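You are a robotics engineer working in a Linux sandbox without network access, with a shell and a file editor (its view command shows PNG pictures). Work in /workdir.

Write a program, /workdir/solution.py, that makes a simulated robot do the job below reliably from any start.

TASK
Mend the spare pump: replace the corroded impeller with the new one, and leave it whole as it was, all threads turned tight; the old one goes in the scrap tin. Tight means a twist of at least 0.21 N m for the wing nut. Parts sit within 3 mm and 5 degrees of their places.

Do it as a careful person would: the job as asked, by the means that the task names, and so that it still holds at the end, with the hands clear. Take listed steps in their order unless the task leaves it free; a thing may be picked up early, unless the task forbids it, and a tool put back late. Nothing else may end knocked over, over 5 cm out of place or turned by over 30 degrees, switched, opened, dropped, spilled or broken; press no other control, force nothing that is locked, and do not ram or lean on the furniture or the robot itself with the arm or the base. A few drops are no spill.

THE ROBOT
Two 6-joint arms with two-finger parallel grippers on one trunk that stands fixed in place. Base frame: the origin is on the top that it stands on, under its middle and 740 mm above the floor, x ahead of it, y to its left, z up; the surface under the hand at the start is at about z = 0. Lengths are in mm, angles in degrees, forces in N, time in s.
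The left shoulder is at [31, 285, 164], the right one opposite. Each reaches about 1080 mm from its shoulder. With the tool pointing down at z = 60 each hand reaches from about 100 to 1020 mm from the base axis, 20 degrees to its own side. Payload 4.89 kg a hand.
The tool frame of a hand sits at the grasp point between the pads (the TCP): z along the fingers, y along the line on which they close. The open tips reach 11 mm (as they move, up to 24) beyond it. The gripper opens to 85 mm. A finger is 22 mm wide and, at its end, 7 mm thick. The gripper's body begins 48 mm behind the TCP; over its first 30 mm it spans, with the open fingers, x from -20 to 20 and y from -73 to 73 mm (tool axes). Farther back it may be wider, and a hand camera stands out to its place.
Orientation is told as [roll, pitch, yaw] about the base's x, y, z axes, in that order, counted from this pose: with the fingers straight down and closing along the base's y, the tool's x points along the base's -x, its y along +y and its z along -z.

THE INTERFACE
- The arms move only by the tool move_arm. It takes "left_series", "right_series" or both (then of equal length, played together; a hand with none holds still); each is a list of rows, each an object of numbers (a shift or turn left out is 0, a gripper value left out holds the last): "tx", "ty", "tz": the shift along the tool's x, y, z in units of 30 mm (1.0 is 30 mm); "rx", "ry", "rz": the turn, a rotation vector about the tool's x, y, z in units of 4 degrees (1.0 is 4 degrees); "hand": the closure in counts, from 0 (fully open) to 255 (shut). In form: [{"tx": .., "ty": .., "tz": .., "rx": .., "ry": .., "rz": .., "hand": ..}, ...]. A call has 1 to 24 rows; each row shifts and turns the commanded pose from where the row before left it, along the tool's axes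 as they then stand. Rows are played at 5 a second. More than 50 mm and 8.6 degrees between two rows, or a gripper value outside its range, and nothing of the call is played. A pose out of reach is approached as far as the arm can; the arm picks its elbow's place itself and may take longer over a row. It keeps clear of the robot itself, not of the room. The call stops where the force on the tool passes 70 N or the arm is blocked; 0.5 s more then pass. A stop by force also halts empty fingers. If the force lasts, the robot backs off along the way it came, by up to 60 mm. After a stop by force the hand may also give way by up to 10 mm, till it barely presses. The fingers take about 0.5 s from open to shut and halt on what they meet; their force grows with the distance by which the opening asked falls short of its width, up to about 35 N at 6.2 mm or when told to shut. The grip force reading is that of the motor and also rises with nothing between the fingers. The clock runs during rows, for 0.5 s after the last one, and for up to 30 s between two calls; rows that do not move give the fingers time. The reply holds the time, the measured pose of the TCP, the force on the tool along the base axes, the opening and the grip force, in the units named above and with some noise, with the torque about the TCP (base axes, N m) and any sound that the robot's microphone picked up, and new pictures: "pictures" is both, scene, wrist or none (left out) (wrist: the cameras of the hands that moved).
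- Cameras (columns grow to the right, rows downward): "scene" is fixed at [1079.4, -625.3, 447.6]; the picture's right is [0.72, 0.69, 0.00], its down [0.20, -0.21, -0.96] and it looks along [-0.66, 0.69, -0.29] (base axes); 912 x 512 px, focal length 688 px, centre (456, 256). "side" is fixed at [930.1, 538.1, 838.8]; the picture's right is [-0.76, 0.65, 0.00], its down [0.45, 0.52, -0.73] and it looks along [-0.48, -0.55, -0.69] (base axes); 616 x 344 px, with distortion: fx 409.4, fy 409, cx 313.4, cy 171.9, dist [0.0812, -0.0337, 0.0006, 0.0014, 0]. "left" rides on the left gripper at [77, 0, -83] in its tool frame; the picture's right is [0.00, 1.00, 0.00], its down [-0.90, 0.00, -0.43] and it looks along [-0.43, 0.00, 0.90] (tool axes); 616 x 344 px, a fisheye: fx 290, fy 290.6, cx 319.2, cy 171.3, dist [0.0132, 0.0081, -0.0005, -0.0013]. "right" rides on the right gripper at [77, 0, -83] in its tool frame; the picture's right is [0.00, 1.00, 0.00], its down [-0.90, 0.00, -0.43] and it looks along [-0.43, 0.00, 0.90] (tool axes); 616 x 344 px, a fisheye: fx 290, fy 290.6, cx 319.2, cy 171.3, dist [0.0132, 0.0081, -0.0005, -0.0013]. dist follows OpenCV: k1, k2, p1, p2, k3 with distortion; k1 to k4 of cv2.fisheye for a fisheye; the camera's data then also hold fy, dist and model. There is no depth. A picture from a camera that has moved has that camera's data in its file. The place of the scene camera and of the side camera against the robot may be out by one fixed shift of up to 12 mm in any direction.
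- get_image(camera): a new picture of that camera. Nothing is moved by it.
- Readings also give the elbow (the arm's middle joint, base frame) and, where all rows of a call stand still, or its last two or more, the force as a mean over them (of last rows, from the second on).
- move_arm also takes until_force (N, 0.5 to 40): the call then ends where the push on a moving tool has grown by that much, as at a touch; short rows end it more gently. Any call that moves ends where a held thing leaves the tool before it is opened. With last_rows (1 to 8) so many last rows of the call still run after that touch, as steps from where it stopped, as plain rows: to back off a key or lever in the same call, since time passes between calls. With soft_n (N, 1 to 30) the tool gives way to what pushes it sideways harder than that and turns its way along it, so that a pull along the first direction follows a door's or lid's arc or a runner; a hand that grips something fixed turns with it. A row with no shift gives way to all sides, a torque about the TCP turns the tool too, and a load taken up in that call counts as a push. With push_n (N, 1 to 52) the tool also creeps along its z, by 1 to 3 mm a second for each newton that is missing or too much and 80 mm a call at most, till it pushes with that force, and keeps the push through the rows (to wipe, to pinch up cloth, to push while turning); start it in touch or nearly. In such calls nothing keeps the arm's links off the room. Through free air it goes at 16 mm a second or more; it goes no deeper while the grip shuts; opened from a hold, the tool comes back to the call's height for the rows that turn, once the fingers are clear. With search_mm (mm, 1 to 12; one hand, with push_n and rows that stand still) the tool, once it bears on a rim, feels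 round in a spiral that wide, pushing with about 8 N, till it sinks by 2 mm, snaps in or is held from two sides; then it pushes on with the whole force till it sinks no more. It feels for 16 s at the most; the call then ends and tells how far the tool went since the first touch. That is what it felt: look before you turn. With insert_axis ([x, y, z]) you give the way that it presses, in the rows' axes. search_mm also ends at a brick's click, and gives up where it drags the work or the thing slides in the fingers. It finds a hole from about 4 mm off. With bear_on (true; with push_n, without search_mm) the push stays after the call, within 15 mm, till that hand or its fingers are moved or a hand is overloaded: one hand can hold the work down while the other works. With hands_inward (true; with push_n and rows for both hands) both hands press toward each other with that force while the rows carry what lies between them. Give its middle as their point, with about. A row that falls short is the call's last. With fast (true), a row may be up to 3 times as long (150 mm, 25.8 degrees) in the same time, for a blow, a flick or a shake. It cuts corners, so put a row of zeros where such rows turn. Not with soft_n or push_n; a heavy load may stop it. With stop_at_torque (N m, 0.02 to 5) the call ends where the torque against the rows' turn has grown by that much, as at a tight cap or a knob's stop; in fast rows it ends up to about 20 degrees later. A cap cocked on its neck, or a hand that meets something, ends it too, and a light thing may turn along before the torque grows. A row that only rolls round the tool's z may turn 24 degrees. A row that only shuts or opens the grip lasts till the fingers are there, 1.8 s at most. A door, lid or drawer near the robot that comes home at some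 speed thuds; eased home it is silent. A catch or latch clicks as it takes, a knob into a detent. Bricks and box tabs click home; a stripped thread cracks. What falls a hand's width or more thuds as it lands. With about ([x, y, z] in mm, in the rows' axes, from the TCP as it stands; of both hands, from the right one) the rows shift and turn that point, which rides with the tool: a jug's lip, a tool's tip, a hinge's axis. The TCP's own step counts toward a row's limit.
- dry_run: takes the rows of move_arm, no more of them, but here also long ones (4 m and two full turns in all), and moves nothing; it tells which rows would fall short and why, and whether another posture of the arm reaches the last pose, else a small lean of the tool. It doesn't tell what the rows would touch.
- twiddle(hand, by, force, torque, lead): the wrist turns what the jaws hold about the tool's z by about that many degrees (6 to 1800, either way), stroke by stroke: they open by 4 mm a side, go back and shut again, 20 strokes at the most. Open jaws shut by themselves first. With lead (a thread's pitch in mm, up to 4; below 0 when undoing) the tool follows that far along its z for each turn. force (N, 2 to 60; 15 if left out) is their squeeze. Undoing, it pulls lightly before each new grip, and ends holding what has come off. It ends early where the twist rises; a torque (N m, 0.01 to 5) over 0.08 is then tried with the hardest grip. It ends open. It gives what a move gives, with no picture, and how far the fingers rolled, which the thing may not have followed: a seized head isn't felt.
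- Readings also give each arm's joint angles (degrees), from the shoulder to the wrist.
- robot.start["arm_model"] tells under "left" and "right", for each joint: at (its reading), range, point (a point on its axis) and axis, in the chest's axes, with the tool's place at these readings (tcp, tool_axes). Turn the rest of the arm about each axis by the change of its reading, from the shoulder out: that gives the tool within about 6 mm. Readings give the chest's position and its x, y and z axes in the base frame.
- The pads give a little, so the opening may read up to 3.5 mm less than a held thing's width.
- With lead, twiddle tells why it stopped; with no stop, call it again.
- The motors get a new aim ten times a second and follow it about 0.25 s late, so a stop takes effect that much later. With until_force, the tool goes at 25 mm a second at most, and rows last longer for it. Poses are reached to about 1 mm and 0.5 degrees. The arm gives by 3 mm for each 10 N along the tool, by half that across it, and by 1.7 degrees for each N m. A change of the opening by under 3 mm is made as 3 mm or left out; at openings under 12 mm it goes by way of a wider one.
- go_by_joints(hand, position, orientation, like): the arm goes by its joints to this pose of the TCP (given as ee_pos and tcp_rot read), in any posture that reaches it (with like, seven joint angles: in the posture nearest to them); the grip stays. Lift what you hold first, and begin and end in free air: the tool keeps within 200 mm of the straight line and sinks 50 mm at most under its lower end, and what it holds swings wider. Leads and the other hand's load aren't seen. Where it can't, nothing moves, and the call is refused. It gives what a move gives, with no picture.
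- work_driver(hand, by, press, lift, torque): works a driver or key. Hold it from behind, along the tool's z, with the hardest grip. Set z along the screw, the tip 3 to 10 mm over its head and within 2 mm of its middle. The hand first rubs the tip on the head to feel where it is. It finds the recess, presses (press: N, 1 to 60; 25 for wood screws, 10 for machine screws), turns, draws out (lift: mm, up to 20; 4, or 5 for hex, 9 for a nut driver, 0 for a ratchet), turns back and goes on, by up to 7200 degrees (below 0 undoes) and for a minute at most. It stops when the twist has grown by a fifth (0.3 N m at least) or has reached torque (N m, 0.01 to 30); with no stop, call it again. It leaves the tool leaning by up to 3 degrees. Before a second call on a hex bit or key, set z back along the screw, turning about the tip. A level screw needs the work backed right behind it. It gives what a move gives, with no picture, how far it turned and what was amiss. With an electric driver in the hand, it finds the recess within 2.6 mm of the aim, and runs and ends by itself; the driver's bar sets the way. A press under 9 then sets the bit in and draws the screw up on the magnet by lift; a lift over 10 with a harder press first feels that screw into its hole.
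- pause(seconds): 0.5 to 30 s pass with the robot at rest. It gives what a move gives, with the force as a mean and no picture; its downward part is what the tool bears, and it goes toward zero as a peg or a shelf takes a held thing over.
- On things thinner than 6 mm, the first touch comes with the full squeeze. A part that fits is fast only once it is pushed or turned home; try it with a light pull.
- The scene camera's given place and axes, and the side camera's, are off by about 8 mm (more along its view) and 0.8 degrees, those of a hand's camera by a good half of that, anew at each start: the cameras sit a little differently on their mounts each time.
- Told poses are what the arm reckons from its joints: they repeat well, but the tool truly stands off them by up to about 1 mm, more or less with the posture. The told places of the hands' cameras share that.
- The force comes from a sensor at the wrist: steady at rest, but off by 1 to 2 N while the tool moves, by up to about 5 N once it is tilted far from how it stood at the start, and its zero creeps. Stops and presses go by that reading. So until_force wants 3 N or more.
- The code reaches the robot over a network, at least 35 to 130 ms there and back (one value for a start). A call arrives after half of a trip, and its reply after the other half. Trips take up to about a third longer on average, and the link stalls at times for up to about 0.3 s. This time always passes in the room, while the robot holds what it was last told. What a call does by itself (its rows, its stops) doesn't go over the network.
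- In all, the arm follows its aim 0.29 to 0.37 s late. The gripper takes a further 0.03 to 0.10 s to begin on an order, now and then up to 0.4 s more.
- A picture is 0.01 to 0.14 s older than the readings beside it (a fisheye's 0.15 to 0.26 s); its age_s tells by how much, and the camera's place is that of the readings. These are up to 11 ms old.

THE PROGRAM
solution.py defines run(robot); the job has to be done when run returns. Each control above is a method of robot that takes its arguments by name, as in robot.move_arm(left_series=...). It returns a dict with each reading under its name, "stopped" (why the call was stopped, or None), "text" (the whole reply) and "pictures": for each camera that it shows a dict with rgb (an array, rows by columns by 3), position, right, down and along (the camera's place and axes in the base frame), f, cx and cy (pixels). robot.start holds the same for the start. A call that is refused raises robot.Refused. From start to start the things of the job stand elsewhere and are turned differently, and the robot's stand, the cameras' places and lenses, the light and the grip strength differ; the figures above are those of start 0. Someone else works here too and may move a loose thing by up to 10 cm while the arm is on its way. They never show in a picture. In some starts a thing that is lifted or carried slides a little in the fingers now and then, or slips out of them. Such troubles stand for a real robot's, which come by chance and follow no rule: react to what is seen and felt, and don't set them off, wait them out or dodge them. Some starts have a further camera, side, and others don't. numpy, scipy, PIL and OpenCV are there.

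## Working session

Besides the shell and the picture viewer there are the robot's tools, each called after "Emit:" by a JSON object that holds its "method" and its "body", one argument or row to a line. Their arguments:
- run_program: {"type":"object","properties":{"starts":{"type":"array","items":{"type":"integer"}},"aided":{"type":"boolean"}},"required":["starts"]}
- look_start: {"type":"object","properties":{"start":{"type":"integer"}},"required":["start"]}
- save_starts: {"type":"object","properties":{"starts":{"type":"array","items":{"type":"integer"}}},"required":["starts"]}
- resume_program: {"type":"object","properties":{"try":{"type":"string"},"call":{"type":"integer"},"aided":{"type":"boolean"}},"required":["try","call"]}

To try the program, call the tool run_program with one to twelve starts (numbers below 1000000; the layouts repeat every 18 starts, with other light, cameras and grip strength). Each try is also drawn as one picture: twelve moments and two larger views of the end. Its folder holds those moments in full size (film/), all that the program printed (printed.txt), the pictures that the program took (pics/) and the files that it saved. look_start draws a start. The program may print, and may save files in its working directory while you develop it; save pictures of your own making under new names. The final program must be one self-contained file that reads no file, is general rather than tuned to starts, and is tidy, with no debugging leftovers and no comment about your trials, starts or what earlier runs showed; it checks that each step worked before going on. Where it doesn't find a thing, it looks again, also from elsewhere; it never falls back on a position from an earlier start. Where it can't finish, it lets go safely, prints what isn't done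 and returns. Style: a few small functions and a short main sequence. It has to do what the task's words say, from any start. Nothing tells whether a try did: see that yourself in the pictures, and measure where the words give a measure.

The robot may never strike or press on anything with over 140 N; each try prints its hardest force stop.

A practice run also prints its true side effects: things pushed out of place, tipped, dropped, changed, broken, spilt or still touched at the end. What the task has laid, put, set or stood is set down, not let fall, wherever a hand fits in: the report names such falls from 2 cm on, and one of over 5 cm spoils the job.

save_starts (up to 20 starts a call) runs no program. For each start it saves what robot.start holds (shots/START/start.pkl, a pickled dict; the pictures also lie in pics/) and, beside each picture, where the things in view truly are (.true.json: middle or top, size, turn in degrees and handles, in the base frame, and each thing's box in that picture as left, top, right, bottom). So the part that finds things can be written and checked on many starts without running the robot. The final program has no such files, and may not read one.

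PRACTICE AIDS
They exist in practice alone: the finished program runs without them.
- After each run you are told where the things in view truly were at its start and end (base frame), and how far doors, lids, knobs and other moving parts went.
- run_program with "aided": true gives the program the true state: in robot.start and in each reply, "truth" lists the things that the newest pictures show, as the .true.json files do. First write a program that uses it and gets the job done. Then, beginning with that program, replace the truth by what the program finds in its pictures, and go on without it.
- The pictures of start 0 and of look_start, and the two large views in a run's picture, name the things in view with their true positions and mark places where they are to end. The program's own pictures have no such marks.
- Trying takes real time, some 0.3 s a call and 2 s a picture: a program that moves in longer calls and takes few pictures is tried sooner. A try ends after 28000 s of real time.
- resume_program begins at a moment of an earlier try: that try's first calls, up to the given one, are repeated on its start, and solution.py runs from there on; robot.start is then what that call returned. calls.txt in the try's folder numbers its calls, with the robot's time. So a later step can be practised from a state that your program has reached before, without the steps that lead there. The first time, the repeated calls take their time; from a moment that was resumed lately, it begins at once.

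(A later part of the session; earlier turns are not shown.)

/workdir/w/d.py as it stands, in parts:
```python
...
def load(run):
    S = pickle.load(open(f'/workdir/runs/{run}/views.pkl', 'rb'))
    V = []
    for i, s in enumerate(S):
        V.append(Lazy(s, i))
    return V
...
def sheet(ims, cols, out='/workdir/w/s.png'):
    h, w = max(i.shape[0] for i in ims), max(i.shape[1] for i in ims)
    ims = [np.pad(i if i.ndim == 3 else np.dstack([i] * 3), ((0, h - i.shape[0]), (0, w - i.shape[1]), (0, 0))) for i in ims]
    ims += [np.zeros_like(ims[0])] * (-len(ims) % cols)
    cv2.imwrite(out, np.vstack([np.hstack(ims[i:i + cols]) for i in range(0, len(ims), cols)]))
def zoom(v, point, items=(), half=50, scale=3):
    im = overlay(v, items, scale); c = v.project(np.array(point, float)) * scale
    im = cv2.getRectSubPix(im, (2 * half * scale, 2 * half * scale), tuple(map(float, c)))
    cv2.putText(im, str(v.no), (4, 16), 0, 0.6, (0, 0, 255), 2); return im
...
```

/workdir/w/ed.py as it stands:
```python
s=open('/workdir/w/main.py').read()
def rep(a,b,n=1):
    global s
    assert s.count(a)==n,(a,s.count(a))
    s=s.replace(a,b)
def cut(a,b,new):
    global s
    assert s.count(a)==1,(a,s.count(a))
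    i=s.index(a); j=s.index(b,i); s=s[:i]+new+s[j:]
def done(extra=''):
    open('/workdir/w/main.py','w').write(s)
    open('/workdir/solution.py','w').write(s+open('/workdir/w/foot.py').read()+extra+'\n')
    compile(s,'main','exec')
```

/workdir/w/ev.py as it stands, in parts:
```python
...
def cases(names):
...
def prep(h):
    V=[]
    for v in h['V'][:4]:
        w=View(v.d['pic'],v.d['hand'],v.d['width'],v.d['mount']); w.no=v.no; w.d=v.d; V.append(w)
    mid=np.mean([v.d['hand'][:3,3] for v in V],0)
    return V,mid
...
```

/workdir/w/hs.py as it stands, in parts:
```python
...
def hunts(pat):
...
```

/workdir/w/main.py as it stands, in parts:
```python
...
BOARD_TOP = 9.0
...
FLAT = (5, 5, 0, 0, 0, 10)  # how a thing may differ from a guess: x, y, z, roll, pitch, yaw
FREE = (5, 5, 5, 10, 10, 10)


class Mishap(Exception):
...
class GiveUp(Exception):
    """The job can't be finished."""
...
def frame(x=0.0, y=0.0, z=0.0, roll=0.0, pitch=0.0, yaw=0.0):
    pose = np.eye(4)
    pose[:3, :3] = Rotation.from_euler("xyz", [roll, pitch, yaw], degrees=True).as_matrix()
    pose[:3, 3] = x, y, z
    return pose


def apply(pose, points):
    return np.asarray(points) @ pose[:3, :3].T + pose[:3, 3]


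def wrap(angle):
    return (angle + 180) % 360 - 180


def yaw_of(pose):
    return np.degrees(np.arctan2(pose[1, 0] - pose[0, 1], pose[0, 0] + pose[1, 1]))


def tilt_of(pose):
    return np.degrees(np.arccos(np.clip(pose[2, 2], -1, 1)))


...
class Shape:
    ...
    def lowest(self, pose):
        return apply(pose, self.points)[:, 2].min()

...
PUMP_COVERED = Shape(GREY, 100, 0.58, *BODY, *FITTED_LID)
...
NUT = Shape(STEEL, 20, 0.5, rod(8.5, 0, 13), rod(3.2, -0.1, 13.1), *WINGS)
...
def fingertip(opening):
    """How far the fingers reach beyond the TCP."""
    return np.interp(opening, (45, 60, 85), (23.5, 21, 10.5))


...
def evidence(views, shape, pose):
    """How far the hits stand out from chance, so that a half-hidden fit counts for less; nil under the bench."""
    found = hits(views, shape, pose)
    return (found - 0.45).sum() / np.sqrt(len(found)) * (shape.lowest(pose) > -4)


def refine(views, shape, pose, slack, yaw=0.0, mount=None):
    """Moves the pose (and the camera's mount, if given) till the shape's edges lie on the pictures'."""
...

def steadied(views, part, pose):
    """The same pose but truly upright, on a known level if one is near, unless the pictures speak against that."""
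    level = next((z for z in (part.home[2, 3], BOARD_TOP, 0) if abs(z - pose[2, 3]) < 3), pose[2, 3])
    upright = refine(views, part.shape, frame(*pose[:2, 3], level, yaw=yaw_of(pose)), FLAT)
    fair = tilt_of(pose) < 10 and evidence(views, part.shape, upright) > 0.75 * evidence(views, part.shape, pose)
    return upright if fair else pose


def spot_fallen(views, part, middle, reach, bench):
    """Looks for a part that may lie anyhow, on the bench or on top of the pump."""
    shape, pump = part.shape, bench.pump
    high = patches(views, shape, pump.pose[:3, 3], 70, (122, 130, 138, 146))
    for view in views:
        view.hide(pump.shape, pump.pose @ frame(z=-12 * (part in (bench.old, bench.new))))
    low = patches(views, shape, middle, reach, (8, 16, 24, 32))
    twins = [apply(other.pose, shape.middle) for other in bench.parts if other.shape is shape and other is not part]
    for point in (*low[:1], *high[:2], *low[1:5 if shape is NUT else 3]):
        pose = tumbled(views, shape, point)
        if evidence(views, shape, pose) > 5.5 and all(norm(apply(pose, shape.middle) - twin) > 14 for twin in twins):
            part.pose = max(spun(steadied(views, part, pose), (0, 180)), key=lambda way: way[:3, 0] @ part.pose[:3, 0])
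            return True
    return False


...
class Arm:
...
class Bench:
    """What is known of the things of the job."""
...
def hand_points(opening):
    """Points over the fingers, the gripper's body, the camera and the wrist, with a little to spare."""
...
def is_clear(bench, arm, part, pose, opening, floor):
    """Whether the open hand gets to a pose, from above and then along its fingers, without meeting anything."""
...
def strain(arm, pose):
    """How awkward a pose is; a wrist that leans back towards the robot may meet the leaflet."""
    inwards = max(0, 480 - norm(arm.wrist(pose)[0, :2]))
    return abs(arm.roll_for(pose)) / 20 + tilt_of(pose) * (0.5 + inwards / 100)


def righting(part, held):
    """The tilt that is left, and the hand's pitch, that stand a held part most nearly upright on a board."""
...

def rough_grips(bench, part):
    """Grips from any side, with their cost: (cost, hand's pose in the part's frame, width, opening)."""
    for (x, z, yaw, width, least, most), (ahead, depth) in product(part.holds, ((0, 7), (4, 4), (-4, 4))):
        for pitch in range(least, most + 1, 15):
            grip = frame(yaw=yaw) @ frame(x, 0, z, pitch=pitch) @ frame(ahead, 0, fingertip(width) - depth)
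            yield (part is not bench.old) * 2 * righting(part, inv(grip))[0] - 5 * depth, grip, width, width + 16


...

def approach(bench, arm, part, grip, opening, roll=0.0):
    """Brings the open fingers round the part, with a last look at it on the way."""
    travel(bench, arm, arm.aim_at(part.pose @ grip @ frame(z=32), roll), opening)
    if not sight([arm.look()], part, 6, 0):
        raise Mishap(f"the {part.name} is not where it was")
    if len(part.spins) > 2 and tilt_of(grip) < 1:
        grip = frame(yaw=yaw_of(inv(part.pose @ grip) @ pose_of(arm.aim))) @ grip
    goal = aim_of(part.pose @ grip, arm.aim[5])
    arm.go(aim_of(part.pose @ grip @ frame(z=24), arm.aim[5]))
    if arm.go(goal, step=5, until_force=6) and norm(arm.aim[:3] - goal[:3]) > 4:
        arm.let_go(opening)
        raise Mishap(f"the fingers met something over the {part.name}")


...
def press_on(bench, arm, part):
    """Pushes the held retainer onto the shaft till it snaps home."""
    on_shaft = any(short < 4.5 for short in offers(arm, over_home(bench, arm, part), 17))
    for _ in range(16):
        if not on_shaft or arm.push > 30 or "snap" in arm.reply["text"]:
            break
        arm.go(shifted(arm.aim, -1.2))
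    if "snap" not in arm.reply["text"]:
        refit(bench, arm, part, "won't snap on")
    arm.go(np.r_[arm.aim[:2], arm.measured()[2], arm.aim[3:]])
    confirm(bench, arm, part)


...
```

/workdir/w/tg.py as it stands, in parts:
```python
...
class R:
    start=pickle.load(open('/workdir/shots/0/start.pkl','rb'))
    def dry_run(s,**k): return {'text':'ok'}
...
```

```bash
cd /workdir/w && cat > tg2.py <<'E'
from ev import *
import pickle
class R:
    start=pickle.load(open('/workdir/shots/0/start.pkl','rb'))
    def dry_run(s,**k): return {'text':'ok'}
C=list(cases(['nut']))
out={}
def one(i):
    h=C[i]; V,mid=prep(h); part=h['thing']; b=h['bench']
    ok=spot_fallen(V,part,mid,150,b); t=h['truth']
    return i,ok,part.pose,b.nuts.index(part),[x.pose for x in [b.pump,b.board,b.tin]+b.parts],t
with Pool(2) as p:
    for r in p.imap(one,[2,4,12,14,15,16,17]):
        out[r[0]]=r; print(r[0],r[1],P(r[2]),r[2][:3,:3].round(2).tolist(),NUT.lowest(r[2]).round(1),r[5]['centre'],r[5]['tilt'],flush=True)
pickle.dump(out,open('nutposes.pkl','wb'))
E
time python3 tg2.py
```

```text
2 True [521.5 120.7 8.1 y-6.3 t88.9] [[0.76, -0.36, 0.54], [-0.47, 0.25, 0.84], [-0.44, -0.9, 0.02]] -0.5 [527.0, 130.0, 8.0] 90
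4 True [505.3 35.6 6.2 y22.0 t87.9] [[0.62, 0.27, -0.74], [0.66, 0.35, 0.67], [0.44, -0.9, 0.04]] -2.2 [497.0, 43.0, 8.0] 90
12 True [583.8 2.0 11.3 y53.7 t114.9] [[0.53, 0.38, 0.76], [0.85, -0.19, -0.5], [-0.05, 0.91, -0.42]] -1.9 [592.0, -4.0, 8.0] 123
14 True [367.2 146.2 7.2 y89.9 t91.1] [[-0.35, -0.12, -0.93], [0.86, 0.36, -0.38], [0.38, -0.93, -0.02]] -1.5 [356.0, 141.0, 8.0] 90
15 False [381.3 51.1 169.3 y103.1 t0.1] [[-0.23, -0.97, -0.0], [0.97, -0.23, 0.0], [-0.0, -0.0, 1.0]] 169.2 [323.0, 26.0, 8.0] 90
16 True [421.6 -114.3 7.5 y69.3 t88.4] [[0.63, -0.28, -0.73], [0.68, -0.26, 0.69], [-0.38, -0.92, 0.03]] -0.9 [414.0, -107.0, 8.0] 90
17 True [525.1 53.2 7.5 y-32.8 t90.4] [[0.91, 0.37, 0.19], [-0.17, -0.08, 0.98], [0.37, -0.93, -0.01]] -1.1 [528.0, 64.0, 8.0] 90
real	2m46.285s
user	4m49.792s
sys	0m9.798s
```

```bash
cd /workdir/w && python3 - <<'E'
from ed import *
rep("short < 4.5 for short","short < 6 for short")
cut("def steadied(","def spot_fallen(",'''def steadied(views, part, pose):
    """The same pose but resting on a known level if one is near, and truly upright if the pictures allow it."""
    low = part.shape.lowest(pose)
    level = next((z for z in (part.home[2, 3], BOARD_TOP, 0) if abs(z - low) < 3.5), low)
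    upright = refine(views, part.shape, frame(*pose[:2, 3], level, yaw=yaw_of(pose)), FLAT)
    fair = tilt_of(pose) < 10 and evidence(views, part.shape, upright) > 0.75 * evidence(views, part.shape, pose)
    return upright if fair else frame(z=level - low) @ pose


''')
cut("def rough_grips(","def approach(",'''def proper_grips(part):
    """Grips from its top: (cost, the hand's pose in the part's frame, width, opening)."""
    return [(0, frame(z=part.height, yaw=spin), part.width, part.opening) for spin in part.spins]


def rough_grips(part, to_stand):
    """Grips from any side; on a part that lies aslant the jaws close as level as the hold allows."""
    level = np.degrees(np.arctan2(part.pose[2, 1], part.pose[2, 0]))
    for (x, z, yaw, width, least, most), (ahead, depth) in product(part.holds, BITES):
        play = 28 * (x == 0 and 20 < tilt_of(part.pose) < 160)
        yaws = {round(yaw + spin + np.clip(wrap(2 * (level - yaw - spin)) / 2, -play, play)) for spin in part.spins}
        for pitch in range(least, most + 1, 15):
            grip = frame(x, 0, z, pitch=pitch) @ frame(ahead, 0, fingertip(width) - depth)
            cost = 2 * to_stand * max(righting(part, inv(grip))[0], 30) - 5 * depth
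            yield from ((cost, frame(yaw=turn) @ grip, width, width + 16) for turn in yaws)


def choose_grip(bench, arm, part):
    """The best clear grip, a proper one if can be; after misses chance has a say."""
    luck = np.random.default_rng(part.misses)
    for part.rough, grips in ((False, proper_grips(part)), (True, rough_grips(part, part is not bench.old))):
        grips = [way for way in grips if tilt_of(part.pose @ way[1]) < 66]
        grips.sort(key=lambda way: way[0] + strain(arm, part.pose @ way[1]) + 25 * part.misses * luck.random())
        for _, grip, width, opening in grips:
            if is_clear(bench, arm, part, part.pose @ grip, opening, part.shape.lowest(part.pose)):
                return grip, width, opening
    raise GiveUp(f"the {part.name} lies where the hand can't take it")


''')
rep("FREE = (5, 5, 5, 10, 10, 10)\n","FREE = (5, 5, 5, 10, 10, 10)\nBITES = ((0, 7.5), (4, 4), (-4, 4), (8, 3), (-8, 3))  # how far the fingertips lie beside and beyond a spot\n")
done('')
E
cat > tg3.py <<'E'
from ev import *
import pickle
class R:
    start=pickle.load(open('/workdir/shots/0/start.pkl','rb'))
    def dry_run(s,**k): return {'text':'ok'}
arm=Arm(R(),'left')
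for i,(i,ok,pose,k,poses,t) in pickle.load(open('nutposes.pkl','rb')).items():
    if not ok: continue
    b=Bench()
    for x,p in zip([b.pump,b.board,b.tin]+b.parts,poses): x.pose=p
    b.pump.shape=PUMP_COVERED
    part=b.nuts[k]; part.pose=frame(z=-NUT.lowest(pose))@pose; t=time.time()
    try:
        g,w,o=choose_grip(b,arm,part); print(i,part.name,P(part.pose),'rough',part.rough,'hand',P(part.pose@g),'phi',round(tilt_of(g)),w,o,righting(part,inv(g)),f'{time.time()-t:.1f}s', 'tip',apply(part.pose@g,hand_points(o))[:,2].min().round(1),'pump d',norm(part.pose[:2,3]-b.pump.pose[:2,3]).round())
    except GiveUp as e: print(i,part.name,P(part.pose),e,f'{time.time()-t:.1f}s',P(inv(b.pump.pose)@part.pose),(inv(b.pump.pose)@part.pose)[:3,2].round(2))
E
python3 tg3.py
```

```text
2 wing nut [521.5 120.7 8.6 y-6.3 t88.9] rough True hand [529.4 133.0 24.9 y-122.4 t1.1] phi 90 33.5 49.5 (np.float64(29.999999999999993), 60) 0.7s tip 1.9 pump d 117.0
4 wing nut [505.3 35.6 8.5 y22.0 t87.9] rough True hand [488.9 50.5 29.8 y-42.1 t2.1] phi 90 33.5 49.5 (np.float64(29.999999999999993), 60) 0.8s tip 6.6 pump d 81.0
12 wing nut [583.8 2.0 13.2 y53.7 t114.9] rough True hand [605.4 -12.2 25.2 y-33.2 t54.9] phi 60 33.5 49.5 (np.float64(19.999999999999936), -40) 0.9s tip 3.1 pump d 135.0
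14 wing nut [367.2 146.2 8.7 y89.9 t91.1] rough True hand [344.7 137.0 26.1 y22.0 t16.1] phi 75 33.5 49.5 (np.float64(15.000000000000018), 60) 0.9s tip 1.1 pump d 123.0
16 wing nut [421.6 -114.3 8.5 y69.3 t88.4] rough True hand [404.5 -98.3 26.9 y-43.3 t13.4] phi 75 33.5 49.5 (np.float64(14.999999999999996), 60) 0.8s tip 2.0 pump d 122.0
17 wing nut [525.1 53.2 8.6 y-32.8 t90.4] rough True hand [528.0 68.1 24.5 y-100.9 t0.4] phi 90 33.5 49.5 (np.float64(29.999999999999993), 60) 0.7s tip 1.6 pump d 86.0
```

```bash
cd /workdir/w && python3 -c "
from ed import *
done('_DROP.update(nut=0.4, cover=0.5, retainer=0.5, impeller=0.6, edge=1, most=1)')"
```

```text
(no output)
```

Emit:
{"method": "run_program", "body": {
  "starts": [0,3,4,5,6,7,8,9],
  "aided": true
}}

```text
start 0: the program ran to its end; ended at 510 s after 185 calls; force stops 0; side effects: none; picture: runs/024_start0/film.png
truly, at the start (base frame, mm): pump motor middle [492.0, 8.0, 71.0], turned 50.0 degrees; new impeller middle [387.0, 359.0, 19.0], turned 80.0 degrees; pump cover middle [493.0, 7.0, 138.0], turned 50.0 degrees; wing nut middle [531.0, 53.0, 139.0], turned 50.0 degrees; wing nut middle [454.0, -38.0, 139.0], turned 50.0 degrees; spare scrap top [437.0, -239.0, 4.0], turned 106.0 degrees; pump board middle [461.0, 365.0, 5.0], turned 91.0 degrees; scrap tin middle [437.0, -239.0, 16.0], turned 106.0 degrees
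truly, at the end (base frame, mm): pump motor middle [492.0, 7.0, 71.0], turned 50.0 degrees; new impeller middle [387.0, 359.0, 19.0], turned 80.0 degrees; pump cover middle [493.0, 7.0, 138.0], turned 50.0 degrees; wing nut middle [345.0, 251.0, 20.0], turned -153.0 degrees; wing nut middle [439.0, 49.0, 19.0], turned -140.0 degrees; spare scrap top [437.0, -239.0, 4.0], turned 106.0 degrees
Again: the wing nut slipped out.
Stopped: the wing nut is lost. Not done: open pump, scrap old impeller, fit new impeller, close pump.

start 3: the program ran to its end; ended at 927 s after 458 calls; force stops 0; side effects: none; picture: runs/024_start3/film.png
truly, at the start (base frame, mm): pump motor middle [483.0, -62.0, 71.0], turned 45.0 degrees; new impeller middle [449.0, 285.0, 19.0], turned 149.0 degrees; pump cover middle [483.0, -62.0, 138.0], turned 45.0 degrees; wing nut middle [526.0, -20.0, 139.0], turned 45.0 degrees; wing nut middle [441.0, -104.0, 139.0], turned 45.0 degrees; spare scrap top [558.0, -276.0, 4.0], turned 75.0 degrees; spare pump leaflet middle [223.0, -25.0, 133.0], turned 99.0 degrees; scrap tin middle [558.0, -276.0, 16.0], turned 75.0 degrees; pump board middle [554.0, 270.0, 5.0], turned 90.0 degrees
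truly, at the end (base frame, mm): pump motor middle [483.0, -62.0, 71.0], turned 45.0 degrees; new impeller middle [483.0, -62.0, 122.0], turned 119.0 degrees; pump cover middle [483.0, -62.0, 138.0], turned 45.0 degrees; wing nut middle [526.0, -20.0, 139.0], turned -156.0 degrees; wing nut middle [440.0, -104.0, 139.0], turned -165.0 degrees; corroded impeller middle [555.0, -289.0, 14.0], turned -64.0 degrees; spare scrap top [555.0, -290.0, 4.0], turned 81.0 degrees
Again: the shaft retainer slipped out.
Again: the corroded impeller slipped out.
Again: the new impeller slipped out.
The pump is mended.

start 4: the program ran to its end; ended at 512 s after 185 calls; force stops 0; side effects: none; picture: runs/024_start4/film.png
truly, at the start (base frame, mm): pump motor middle [511.0, -32.0, 71.0], turned 57.0 degrees; new impeller middle [509.0, 189.0, 19.0], turned 40.0 degrees; pump cover middle [511.0, -32.0, 138.0], turned 57.0 degrees; wing nut middle [544.0, 19.0, 139.0], turned 57.0 degrees; wing nut middle [478.0, -82.0, 139.0], turned 57.0 degrees; spare scrap top [564.0, -277.0, 4.0], turned 108.0 degrees; pump board middle [522.0, 269.0, 5.0], turned 83.0 degrees; scrap tin middle [564.0, -277.0, 16.0], turned 108.0 degrees
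truly, at the end (base frame, mm): pump motor middle [511.0, -32.0, 71.0], turned 57.0 degrees; new impeller middle [509.0, 189.0, 19.0], turned 40.0 degrees; pump cover middle [512.0, -32.0, 138.0], turned 57.0 degrees; wing nut middle [390.0, 174.0, 20.0], turned -119.0 degrees; wing nut middle [457.0, 9.0, 19.0], turned -118.0 degrees; spare scrap top [564.0, -277.0, 4.0], turned 108.0 degrees
Again: the wing nut slipped out.
Stopped: the wing nut is lost. Not done: open pump, scrap old impeller, fit new impeller, close pump.

start 5: the program ran to its end; ended at 571 s after 225 calls; force stops 0; side effects: none; picture: runs/024_start5/film.png
truly, at the start (base frame, mm): pump motor middle [415.0, 23.0, 71.0], turned 79.0 degrees; new impeller middle [411.0, 276.0, 19.0], turned 137.0 degrees; pump cover middle [415.0, 23.0, 138.0], turned 79.0 degrees; wing nut middle [427.0, 82.0, 139.0], turned 79.0 degrees; wing nut middle [403.0, -36.0, 139.0], turned 79.0 degrees; spare scrap top [484.0, -213.0, 4.0], turned 83.0 degrees; scrap tin middle [484.0, -213.0, 16.0], turned 83.0 degrees; pump board middle [464.0, 320.0, 5.0], turned 94.0 degrees
truly, at the end (base frame, mm): pump motor middle [414.0, 23.0, 71.0], turned 78.0 degrees; new impeller middle [411.0, 276.0, 19.0], turned 137.0 degrees; pump cover middle [515.0, 234.0, 25.0], turned 78.0 degrees; shaft retainer middle [408.0, 42.0, 126.0], turned -12.0 degrees; wing nut middle [353.0, 202.0, 20.0], turned -99.0 degrees; wing nut middle [413.0, 207.0, 20.0], turned -105.0 degrees; corroded impeller middle [415.0, 23.0, 122.0], turned 78.0 degrees; spare scrap top [484.0, -213.0, 4.0], turned 83.0 degrees
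Again: the shaft retainer slipped out.
Stopped: the shaft retainer is lost. Not done: open pump, scrap old impeller, fit new impeller, close pump.

start 6: the program ran to its end; ended at 1502 s after 713 calls; force stops 0; side effects: none; picture: runs/024_start6/film.png
truly, at the start (base frame, mm): pump motor middle [558.0, -17.0, 71.0], turned 109.0 degrees; new impeller middle [554.0, 229.0, 19.0], turned -75.0 degrees; pump cover middle [558.0, -17.0, 138.0], turned 109.0 degrees; wing nut middle [539.0, 40.0, 139.0], turned 109.0 degrees; wing nut middle [577.0, -74.0, 139.0], turned 109.0 degrees; spare scrap top [483.0, -210.0, 4.0], turned 86.0 degrees; scrap tin middle [483.0, -210.0, 16.0], turned 86.0 degrees; pump board middle [532.0, 319.0, 5.0], turned 96.0 degrees; spare pump leaflet middle [210.0, -92.0, 133.0], turned 85.0 degrees
truly, at the end (base frame, mm): pump motor middle [557.0, -17.0, 71.0], turned 109.0 degrees; new impeller middle [557.0, -17.0, 122.0], turned 99.0 degrees; pump cover middle [558.0, -17.0, 138.0], turned 109.0 degrees; wing nut middle [538.0, 40.0, 139.0], turned -162.0 degrees; wing nut middle [577.0, -74.0, 139.0], turned 29.0 degrees; corroded impeller middle [479.0, -221.0, 14.0], turned -156.0 degrees; spare scrap top [482.0, -219.0, 4.0], turned 83.0 degrees
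Again: the wing nut slipped out.
Again: the cover slipped out.
Again: the shaft retainer slipped out.
Again: the corroded impeller slipped out.
Again: the corroded impeller is not where it was.
Again: the corroded impeller is not where it was.
Again: the corroded impeller is not where it was.
Again: the corroded impeller is not where it was.
Again: the corroded impeller is not where it was.
Again: the corroded impeller is not where it was.
Again: the corroded impeller is not where it was.
Again: the corroded impeller is not where it was.
Again: the new impeller slipped out.
Again: the new impeller is not where it was.
The pump is mended.

start 7: the program ran to its end; ended at 1070 s after 420 calls; force stops 0; side effects: none; picture: runs/024_start7/film.png
truly, at the start (base frame, mm): pump motor middle [481.0, -18.0, 71.0], turned 81.0 degrees; new impeller middle [406.0, 312.0, 19.0], turned -159.0 degrees; pump cover middle [481.0, -18.0, 138.0], turned 81.0 degrees; wing nut middle [490.0, 41.0, 139.0], turned 81.0 degrees; wing nut middle [471.0, -78.0, 139.0], turned 81.0 degrees; spare scrap top [459.0, -238.0, 4.0], turned 76.0 degrees; scrap tin middle [459.0, -238.0, 16.0], turned 76.0 degrees; spare pump leaflet middle [207.0, -5.0, 133.0], turned 86.0 degrees
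truly, at the end (base frame, mm): pump motor middle [480.0, -18.0, 71.0], turned 81.0 degrees; new impeller middle [406.0, 312.0, 19.0], turned -159.0 degrees; pump cover middle [494.0, 196.0, 25.0], turned 81.0 degrees; shaft retainer middle [489.0, 82.0, 8.0], turned 82.0 degrees; wing nut middle [391.0, 183.0, 20.0], turned -100.0 degrees; wing nut middle [400.0, 244.0, 20.0], turned -99.0 degrees; corroded impeller middle [481.0, -18.0, 122.0], turned 81.0 degrees; spare scrap top [459.0, -238.0, 4.0], turned 76.0 degrees
Again: the shaft retainer slipped out.
Again: the shaft retainer is not where it was.
Again: the shaft retainer is not where it was.
Again: the shaft retainer is not where it was.
Again: the shaft retainer is not where it was.
Again: the shaft retainer is not where it was.
Again: the shaft retainer is not where it was.
Again: the shaft retainer is not where it was.
Again: the shaft retainer is not where it was.
Again: the shaft retainer is not where it was.
Again: the shaft retainer is not where it was.
Again: the shaft retainer is not where it was.
Stopped: the shaft retainer keeps getting away. Not done: open pump, scrap old impeller, fit new impeller, close pump.

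start 8: the program ran to its end; ended at 760 s after 296 calls; force stops 0; side effects: none; picture: runs/024_start8/film.png
truly, at the start (base frame, mm): pump motor middle [503.0, -26.0, 71.0], turned 70.0 degrees; new impeller middle [573.0, 179.0, 19.0], turned -64.0 degrees; pump cover middle [503.0, -26.0, 138.0], turned 70.0 degrees; wing nut middle [524.0, 30.0, 139.0], turned 70.0 degrees; wing nut middle [482.0, -82.0, 139.0], turned 70.0 degrees; spare scrap top [564.0, -235.0, 4.0], turned 95.0 degrees; scrap tin middle [564.0, -235.0, 16.0], turned 95.0 degrees; pump board middle [540.0, 305.0, 5.0], turned 85.0 degrees; spare pump leaflet middle [214.0, -81.0, 133.0], turned 79.0 degrees
truly, at the end (base frame, mm): pump motor middle [503.0, -26.0, 71.0], turned 70.0 degrees; new impeller middle [576.0, 182.0, 19.0], turned -62.0 degrees; pump cover middle [522.0, 282.0, 25.0], turned -68.0 degrees; shaft retainer middle [482.0, 31.0, 16.0], turned 31.0 degrees; wing nut middle [412.0, 206.0, 20.0], turned -109.0 degrees; wing nut middle [418.0, 268.0, 20.0], turned -114.0 degrees; corroded impeller middle [503.0, -26.0, 122.0], turned 69.0 degrees; spare scrap top [564.0, -235.0, 4.0], turned 95.0 degrees
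Again: the cover slipped out.
Again: the shaft retainer slipped out.
Stopped: the shaft retainer is lost. Not done: open pump, scrap old impeller, fit new impeller, close pump.

start 9: the program ran to its end; ended at 517 s after 186 calls; force stops 0; side effects: none; picture: runs/024_start9/film.png
truly, at the start (base frame, mm): pump motor middle [467.0, -22.0, 71.0], turned 129.0 degrees; new impeller middle [424.0, 207.0, 19.0], turned 12.0 degrees; pump cover middle [468.0, -22.0, 138.0], turned 129.0 degrees; wing nut middle [430.0, 25.0, 139.0], turned 129.0 degrees; wing nut middle [505.0, -69.0, 139.0], turned 129.0 degrees; spare scrap top [505.0, -282.0, 4.0], turned 108.0 degrees; spare pump leaflet middle [227.0, 14.0, 133.0], turned 92.0 degrees; pump board middle [522.0, 258.0, 5.0], turned 88.0 degrees; scrap tin middle [505.0, -282.0, 16.0], turned 108.0 degrees
truly, at the end (base frame, mm): pump motor middle [467.0, -22.0, 71.0], turned 129.0 degrees; new impeller middle [424.0, 207.0, 19.0], turned 12.0 degrees; pump cover middle [468.0, -22.0, 138.0], turned 129.0 degrees; wing nut middle [469.0, 160.0, 20.0], turned -50.0 degrees; wing nut middle [469.0, 45.0, 19.0], turned -43.0 degrees; spare scrap top [505.0, -282.0, 4.0], turned 108.0 degrees
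Again: the wing nut slipped out.
Stopped: the wing nut is lost. Not done: open pump, scrap old impeller, fit new impeller, close pump.
```

```bash
cd /workdir/w && python3 hs.py '024_*' | cut -c1-220; cat z.py d.py
```

```text
024_start0 20 16 wing nut last 451 -20 169 | true ('439 49 19', -140.0, 0) | got 451 -20 180 y49 t0 | pump 493 7
024_start3 28 4 shaft retainer last 482 -62 169 | true ('478 -24 130', 47.0, 0) | got 477 -24 129 y46 t0 | pump 482 -62
024_start3 37 4 corroded impeller last 484 -62 170 | true ('503 -166 10', 2.0, 180) | got 503 -166 10 y72 t178 | pump 483 -62
024_start3 44 4 corroded impeller last 555 -289 4 | true ('555 -289 14', -64.0, 180) | got 555 -289 10 y-176 t179 | pump 483 -62
024_start3 50 4 new impeller last 472 47 171 | true ('479 -23 132', 123.0, 0) | got 478 -23 132 y85 t0 | pump 483 -62
024_start4 20 16 wing nut last 474 -61 169 | true ('457 9 19', -118.0, 0) | got 474 -61 180 y57 t0 | pump 511 -31
024_start5 28 16 shaft retainer last 415 23 169 | true ('408 42 126', -12.0, 100) | got 415 23 177 y73 t0 | pump 415 23
024_start6 16 4 wing nut last 539 40 169 | true ('584 106 8', -55.0, 123) | got 584 106 8 y125 t123 | pump 558 -17
024_start6 21 4 wing nut last 463 271 14 | true ('465 272 20', 94.0, 0) | got 465 273 20 y-86 t0 | pump 558 -17
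024_start6 34 4 cover last 558 -16 170 | true ('543 29 154', 109.0, 14) | got 543 30 154 y109 t14 | pump 558 -17
024_start6 43 4 shaft retainer last 558 -16 169 | true ('544 27 130', 112.0, 0) | got 544 27 129 y26 t0 | pump 558 -17
024_start6 52 4 corroded impeller last 558 -17 170 | true ('562 -132 15', -83.0, 147) | got 563 -133 15 y161 t149 | pump 558 -17
024_start6 57 4 corroded impeller last 564 -128 23 | true ('562 -132 15', -83.0, 147) | got 563 -132 15 y-175 t149 | pump 558 -17
024_start6 62 4 corroded impeller last 564 -127 23 | true ('562 -132 15', -83.0, 147) | got 563 -132 15 y163 t149 | pump 558 -17
024_start6 67 4 corroded impeller last 564 -127 23 | true ('562 -132 15', -83.0, 147) | got 563 -132 15 y165 t149 | pump 558 -17
024_start6 72 4 corroded impeller last 564 -127 23 | true ('562 -132 15', -83.0, 147) | got 563 -133 15 y158 t149 | pump 558 -17
024_start6 77 4 corroded impeller last 564 -127 23 | true ('562 -132 15', -83.0, 147) | got 563 -132 15 y167 t149 | pump 558 -17
024_start6 82 4 corroded impeller last 564 -127 23 | true ('562 -132 15', -83.0, 147) | got 563 -132 15 y170 t149 | pump 558 -17
024_start6 87 4 corroded impeller last 564 -127 23 | true ('562 -132 15', -83.0, 147) | got 563 -133 15 y163 t149 | pump 558 -17
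024_start6 92 4 corroded impeller last 564 -127 23 | true ('562 -132 15', -83.0, 147) | got 563 -133 15 y157 t149 | pump 558 -17
024_start6 99 4 corroded impeller last 489 -217 4 | true ('479 -221 14', -156.0, 180) | got 480 -221 14 y-66 t180 | pump 558 -17
024_start6 105 4 new impeller last 556 102 170 | true ('631 130 10', 73.0, 180) | got 631 131 10 y171 t180 | pump 558 -17
024_start6 110 4 new impeller last 631 131 20 | true ('631 130 10', 73.0, 180) | got 631 131 10 y-107 t179 | pump 558 -17
024_start6 115 4 new impeller last 556 284 40 | true ('548 297 19', 137.0, 0) | got 548 298 19 y-144 t0 | pump 558 -17
024_start7 28 8 shaft retainer last 480 -18 169 | true ('489 82 8', 82.0, 90) | got 490 81 9 y-1 t10 | pump 481 -18
024_start7 37 4 shaft retainer last 490 82 2 | true ('489 82 8', 82.0, 90) | got 489 81 9 y38 t12 | pump 481 -18
024_start7 42 4 shaft retainer last 489 80 2 | true ('489 82 8', 82.0, 90) | got 490 81 9 y-5 t17 | pump 481 -18
024_start7 47 4 shaft retainer last 490 84 2 | true ('489 82 8', 82.0, 90) | got 490 81 9 y-24 t15 | pump 481 -18
024_start7 52 8 shaft retainer last 490 83 2 | true ('489 82 8', 82.0, 90) | got 489 81 7 y-33 t0 | pump 481 -18
024_start7 61 4 shaft retainer last 489 81 0 | true ('489 82 8', 82.0, 90) | got 490 81 9 y-4 t15 | pump 481 -18
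024_start7 66 4 shaft retainer last 491 83 2 | true ('489 82 8', 82.0, 90) | got 490 81 9 y-82 t16 | pump 481 -18
024_start7 71 8 shaft retainer last 490 83 2 | true ('489 82 8', 82.0, 90) | got 490 81 7 y-142 t0 | pump 481 -18
024_start7 80 8 shaft retainer last 490 81 0 | true ('489 82 8', 82.0, 90) | got 490 81 7 y-150 t0 | pump 481 -18
024_start7 89 8 shaft retainer last 490 81 0 | true ('489 82 8', 82.0, 90) | got 490 81 7 y-142 t0 | pump 481 -18
024_start7 98 4 shaft retainer last 490 81 0 | true ('489 82 8', 82.0, 90) | got 490 81 9 y157 t16 | pump 481 -18
024_start8 24 8 cover last 503 -25 170 | true ('651 197 25', -134.0, 180) | got 652 198 25 y-178 t179 | pump 503 -25
024_start8 33 4 cover last 535 341 65 | true ('506 344 25', -68.0, 0) | got 506 345 25 y112 t0 | pump 503 -25
024_start8 42 16 shaft retainer last 503 -25 170 | true ('482 31 16', 31.0, 87) | got 503 -25 177 y60 t0 | pump 503 -25
024_start9 20 16 wing nut last 493 -27 170 | true ('469 45 19', -43.0, 0) | got 493 -27 181 y129 t0 | pump 468 -21
from ev import *
C=list(cases(sys.argv[1].split(',')))
ims=[]; half=int(sys.argv[2])
for i in map(int,sys.argv[3:]):
    h=C[i]
    ims+=[zoom(v,h['truth']['centre'],(),half,max(1,150//half)) for v in h['V'][:4]]
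sheet(ims,4)
import sys, pickle, numpy as np, cv2
sys.path.insert(0, '/workdir/w')
import main as M
from main import *
def load(run):
    S = pickle.load(open(f'/workdir/runs/{run}/views.pkl', 'rb'))
    V = []
    for i, s in enumerate(S):
        V.append(Lazy(s, i))
    return V
class Lazy:
    def __init__(s, d, no): s.d, s.no, s._v = d, no, None
    def __getattr__(s, k):
        if s._v is None: s._v = View(s.d['pic'], s.d['hand'], s.d['width'], s.d['mount'])
        return getattr(s._v, k)
def tru(v, name):
    return [t for t in v.d['truth'] or [] if t['name'] == name]
def overlay(v, items=(), scale=1):
    im = cv2.resize(v.d['pic']['rgb'], None, fx=scale, fy=scale, interpolation=cv2.INTER_CUBIC)[..., ::-1].copy()
    for (shape, pose), col in zip(items, [(0,255,0),(255,0,255),(255,255,0),(0,255,255),(255,0,0)]*5):
        for p in v.edges(shape, pose)[1]:
            cv2.circle(im, tuple(int(round(c)) for c in (p + .5) * scale - .5), 1 if scale > 1 else 0, col, -1)
    cv2.putText(im, str(v.no), (4, 16), 0, 0.6, (0, 0, 255), 2)
    return im
def sheet(ims, cols, out='/workdir/w/s.png'):
    h, w = max(i.shape[0] for i in ims), max(i.shape[1] for i in ims)
    ims = [np.pad(i if i.ndim == 3 else np.dstack([i] * 3), ((0, h - i.shape[0]), (0, w - i.shape[1]), (0, 0))) for i in ims]
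    ims += [np.zeros_like(ims[0])] * (-len(ims) % cols)
    cv2.imwrite(out, np.vstack([np.hstack(ims[i:i + cols]) for i in range(0, len(ims), cols)]))
def zoom(v, point, items=(), half=50, scale=3):
    im = overlay(v, items, scale); c = v.project(np.array(point, float)) * scale
    im = cv2.getRectSubPix(im, (2 * half * scale, 2 * half * scale), tuple(map(float, c)))
    cv2.putText(im, str(v.no), (4, 16), 0, 0.6, (0, 0, 255), 2); return im
def f(v, k=1): return ' '.join(f'{x:.{k}f}' for x in np.ravel(v))
def P(p): return f'[{f(p[:3,3])} y{yaw_of(p):.1f} t{tilt_of(p):.1f}]'
```

```bash
cd /workdir/w && for s in 0 4 9 5 8; do echo == $s; grep -E "tumbled|>> hunt|STAGED|<<" ../runs/024_start$s/log.txt | cut -c1-140 | tail -14; done
```

```text
== 0
   tumbled 533 57 122 -> [542.3 52.7 112.6 y46.3 t35.7] q 0.33 e -2.1 47s
   tumbled 467 -143 32 -> [470.7 -146.5 14.2 y20.6 t68.5] q 0.58 e 2.1 37s
   tumbled 517 -89 8 -> [515.0 -88.3 -7.2 y-18.7 t55.0] q 0.47 e 0.0 23s
   tumbled 433 -143 32 -> [443.0 -159.4 13.8 y-168.4 t33.5] q 0.52 e 1.1 28s
   tumbled 510 97 8 -> [512.0 97.4 -9.0 y-69.4 t70.8] q 0.37 e -0.0 8s
   tumbled 352 257 8 -> [343.2 249.4 6.5 y27.7 t10.5] q 1.02 e 8.9 31s
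   tumbled 483 74 146 -> [497.3 74.2 144.5 y-120.0 t134.3] q 0.57 e 0.9 15s
   tumbled 437 -46 138 -> [419.1 -58.8 115.1 y-161.2 t12.5] q 0.26 e -1.2 15s
   tumbled 605 237 8 -> [608.5 232.3 -0.6 y-134.2 t40.3] q 0.32 e -0.0 22s
   tumbled 315 497 8 -> [315.4 503.0 4.5 y-41.6 t128.8] q 0.49 e 0.0 15s
   tumbled 602 501 8 -> [610.4 504.1 2.1 y57.7 t119.5] q 0.49 e 0.0 12s
   tumbled 555 567 8 -> [564.7 577.9 -9.5 y-90.4 t26.0] q 0.30 e -0.0 11s
<< hunt GiveUp: the wing nut is lost
<< move GiveUp: the wing nut is lost
== 4
   tumbled 517 16 138 -> [520.3 46.3 156.4 y167.1 t133.9] q 0.39 e -1.2 71s
   tumbled 621 116 8 -> [624.3 104.2 34.8 y179.3 t158.0] q 0.55 e 1.4 19s
   tumbled 641 116 8 -> [658.0 121.7 1.3 y-46.2 t116.0] q 0.74 e 0.0 21s
   tumbled 584 116 16 -> [587.2 116.3 18.2 y-155.0 t159.9] q 0.51 e 0.0 12s
   tumbled 567 -181 32 -> [548.8 -187.9 38.6 y-123.6 t157.2] q 0.49 e 0.6 25s
   tumbled 392 179 8 -> [388.1 173.9 8.5 y-118.2 t6.7] q 1.12 e 10.0 41s
   tumbled 517 -31 146 -> [501.6 -46.9 119.1 y-0.7 t12.7] q 0.00 e -2.0 10s
   tumbled 537 36 138 -> [501.0 29.3 143.5 y-62.8 t135.6] q 0.46 e 0.1 20s
   tumbled 462 279 8 -> [458.1 273.5 -2.6 y-35.1 t19.3] q 0.36 e -0.0 13s
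   tumbled 645 119 8 -> [645.3 112.5 6.3 y-55.6 t125.4] q 0.63 e 0.0 10s
   tumbled 432 283 8 -> [434.9 279.5 11.1 y86.1 t135.0] q 0.43 e -0.0 7s
   tumbled 302 163 24 -> [323.5 157.0 23.1 y-88.4 t48.8] q 0.67 e 2.9 5s
<< hunt GiveUp: the wing nut is lost
<< move GiveUp: the wing nut is lost
== 9
   tumbled 478 -71 146 -> [490.4 -78.1 148.8 y177.7 t53.8] q 0.30 e -3.0 47s
   tumbled 522 112 8 -> [514.2 109.4 1.3 y68.8 t74.5] q 0.54 e 0.0 22s
   tumbled 332 -131 24 -> [323.1 -120.9 18.6 y-69.8 t58.2] q 0.63 e 2.5 33s
   tumbled 555 115 8 -> [544.8 114.9 13.6 y-162.3 t120.5] q 0.56 e 1.8 24s
   tumbled 318 -18 24 -> [334.5 -2.4 29.3 y136.1 t150.0] q 0.53 e 1.4 21s
   tumbled 470 162 24 -> [469.8 160.9 8.8 y-50.0 t0.5] q 1.25 e 14.3 9s
   tumbled 455 -48 122 -> [438.4 -64.5 94.5 y-0.7 t12.7] q 0.00 e -2.0 3s
   tumbled 462 -38 130 -> [445.8 -53.8 103.2 y-0.7 t12.7] q 0.00 e -2.0 5s
   tumbled 660 122 8 -> [658.9 113.1 6.8 y-42.5 t124.4] q 0.59 e 0.0 17s
   tumbled 463 262 8 -> [461.8 262.7 -2.5 y-156.1 t8.5] q 0.40 e -0.9 20s
   tumbled 376 132 8 -> [367.8 131.5 1.8 y-160.8 t101.7] q 0.52 e 0.0 11s
   tumbled 543 405 8 -> [541.4 412.0 -13.9 y-1.6 t36.4] q 0.39 e -0.0 7s
<< hunt GiveUp: the wing nut is lost
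<< move GiveUp: the wing nut is lost
== 5
   tumbled 545 -144 8 -> [556.1 -152.1 -7.9 y173.0 t104.1] q 0.25 e -0.0 9s
   tumbled 424 -138 8 -> [431.1 -136.0 -0.8 y-8.5 t49.2] q 0.26 e -0.0 12s
   tumbled 539 -127 32 -> [543.5 -139.4 13.5 y-1.9 t61.7] q 0.30 e -1.5 15s
   tumbled 407 41 130 -> [406.3 42.9 120.0 y-29.0 t10.7] q 0.84 e 5.0 40s
   tumbled 483 -21 146 -> [478.1 -39.3 146.2 y-100.7 t46.0] q 0.22 e -3.2 59s
   tumbled 432 -127 16 -> [431.6 -119.8 20.6 y-4.8 t63.6] q 0.28 e -2.1 24s
   tumbled 358 171 8 -> [364.1 176.3 1.2 y-169.9 t62.1] q 0.30 e -0.0 33s
   tumbled 411 281 16 -> [406.2 279.9 8.2 y-99.8 t40.2] q 0.28 e -2.2 24s
   tumbled 413 50 130 -> [413.0 40.6 132.2 y-167.3 t87.1] q 0.88 e 3.5 9s
   tumbled 418 58 138 -> [410.2 53.2 132.9 y19.3 t101.5] q 0.84 e 3.5 9s
   tumbled 683 369 32 -> [684.6 363.5 32.7 y27.3 t85.0] q 0.26 e -1.7 13s
   tumbled 683 491 24 -> [676.1 497.7 29.2 y12.0 t94.1] q 0.27 e -1.8 16s
<< hunt GiveUp: the shaft retainer is lost
<< move GiveUp: the shaft retainer is lost
== 8
   tumbled 642 -305 24 -> [633.1 -302.0 3.7 y13.3 t47.7] q 0.33 e -1.0 13s
   tumbled 622 -158 8 -> [631.8 -164.2 23.2 y-55.8 t105.1] q 0.25 e -2.3 9s
   tumbled 622 -158 8 -> [618.5 -158.7 -0.3 y-31.0 t51.6] q 0.29 e -0.0 17s
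   tumbled 433 -1 146 -> [434.5 -6.3 145.9 y96.6 t71.3] q 0.17 e -4.3 60s
   tumbled 447 1 122 -> [460.8 8.7 118.8 y73.5 t34.4] q 0.23 e -3.4 35s
   tumbled 492 -169 8 -> [496.8 -167.7 -1.2 y-177.5 t111.1] q 0.26 e -0.0 8s
   tumbled 605 -149 16 -> [608.4 -157.1 26.0 y-171.6 t121.0] q 0.32 e -1.7 10s
   tumbled 759 352 24 -> [745.4 354.9 21.1 y22.0 t95.1] q 0.21 e -2.4 10s
   tumbled 572 38 130 -> [585.5 28.8 149.9 y-175.4 t134.2] q 0.25 e -1.6 8s
   tumbled 487 44 146 -> [500.6 56.7 138.9 y-30.0 t41.6] q 0.26 e -1.5 6s
   tumbled 419 216 16 -> [409.8 206.0 7.3 y-72.0 t8.7] q 0.49 e 0.5 8s
   tumbled 557 185 32 -> [572.7 175.1 21.2 y-15.4 t45.3] q 0.21 e -3.2 12s
<< hunt GiveUp: the shaft retainer is lost
<< move GiveUp: the shaft retainer is lost
```

```bash
cd /workdir/w && cat > z2.py <<'E'
from hs import *
ims=[]; half=int(sys.argv[1])
for a in sys.argv[2:]:
    run,first=a.split(':'); h=next(h for h in hunts(run) if h['first']==int(first))
    b=h['bench']
    ims+=[zoom(v,h['truth']['centre'],[(b.pump.shape,b.pump.pose)] if 0 else (),half,max(1,150//half)) for v in h['V'][:4]]
sheet(ims,4)
E
python3 z2.py 50 024_start0:20 024_start4:20 024_start9:20 024_start8:42 024_start5:28
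```

```text
(no output)
```

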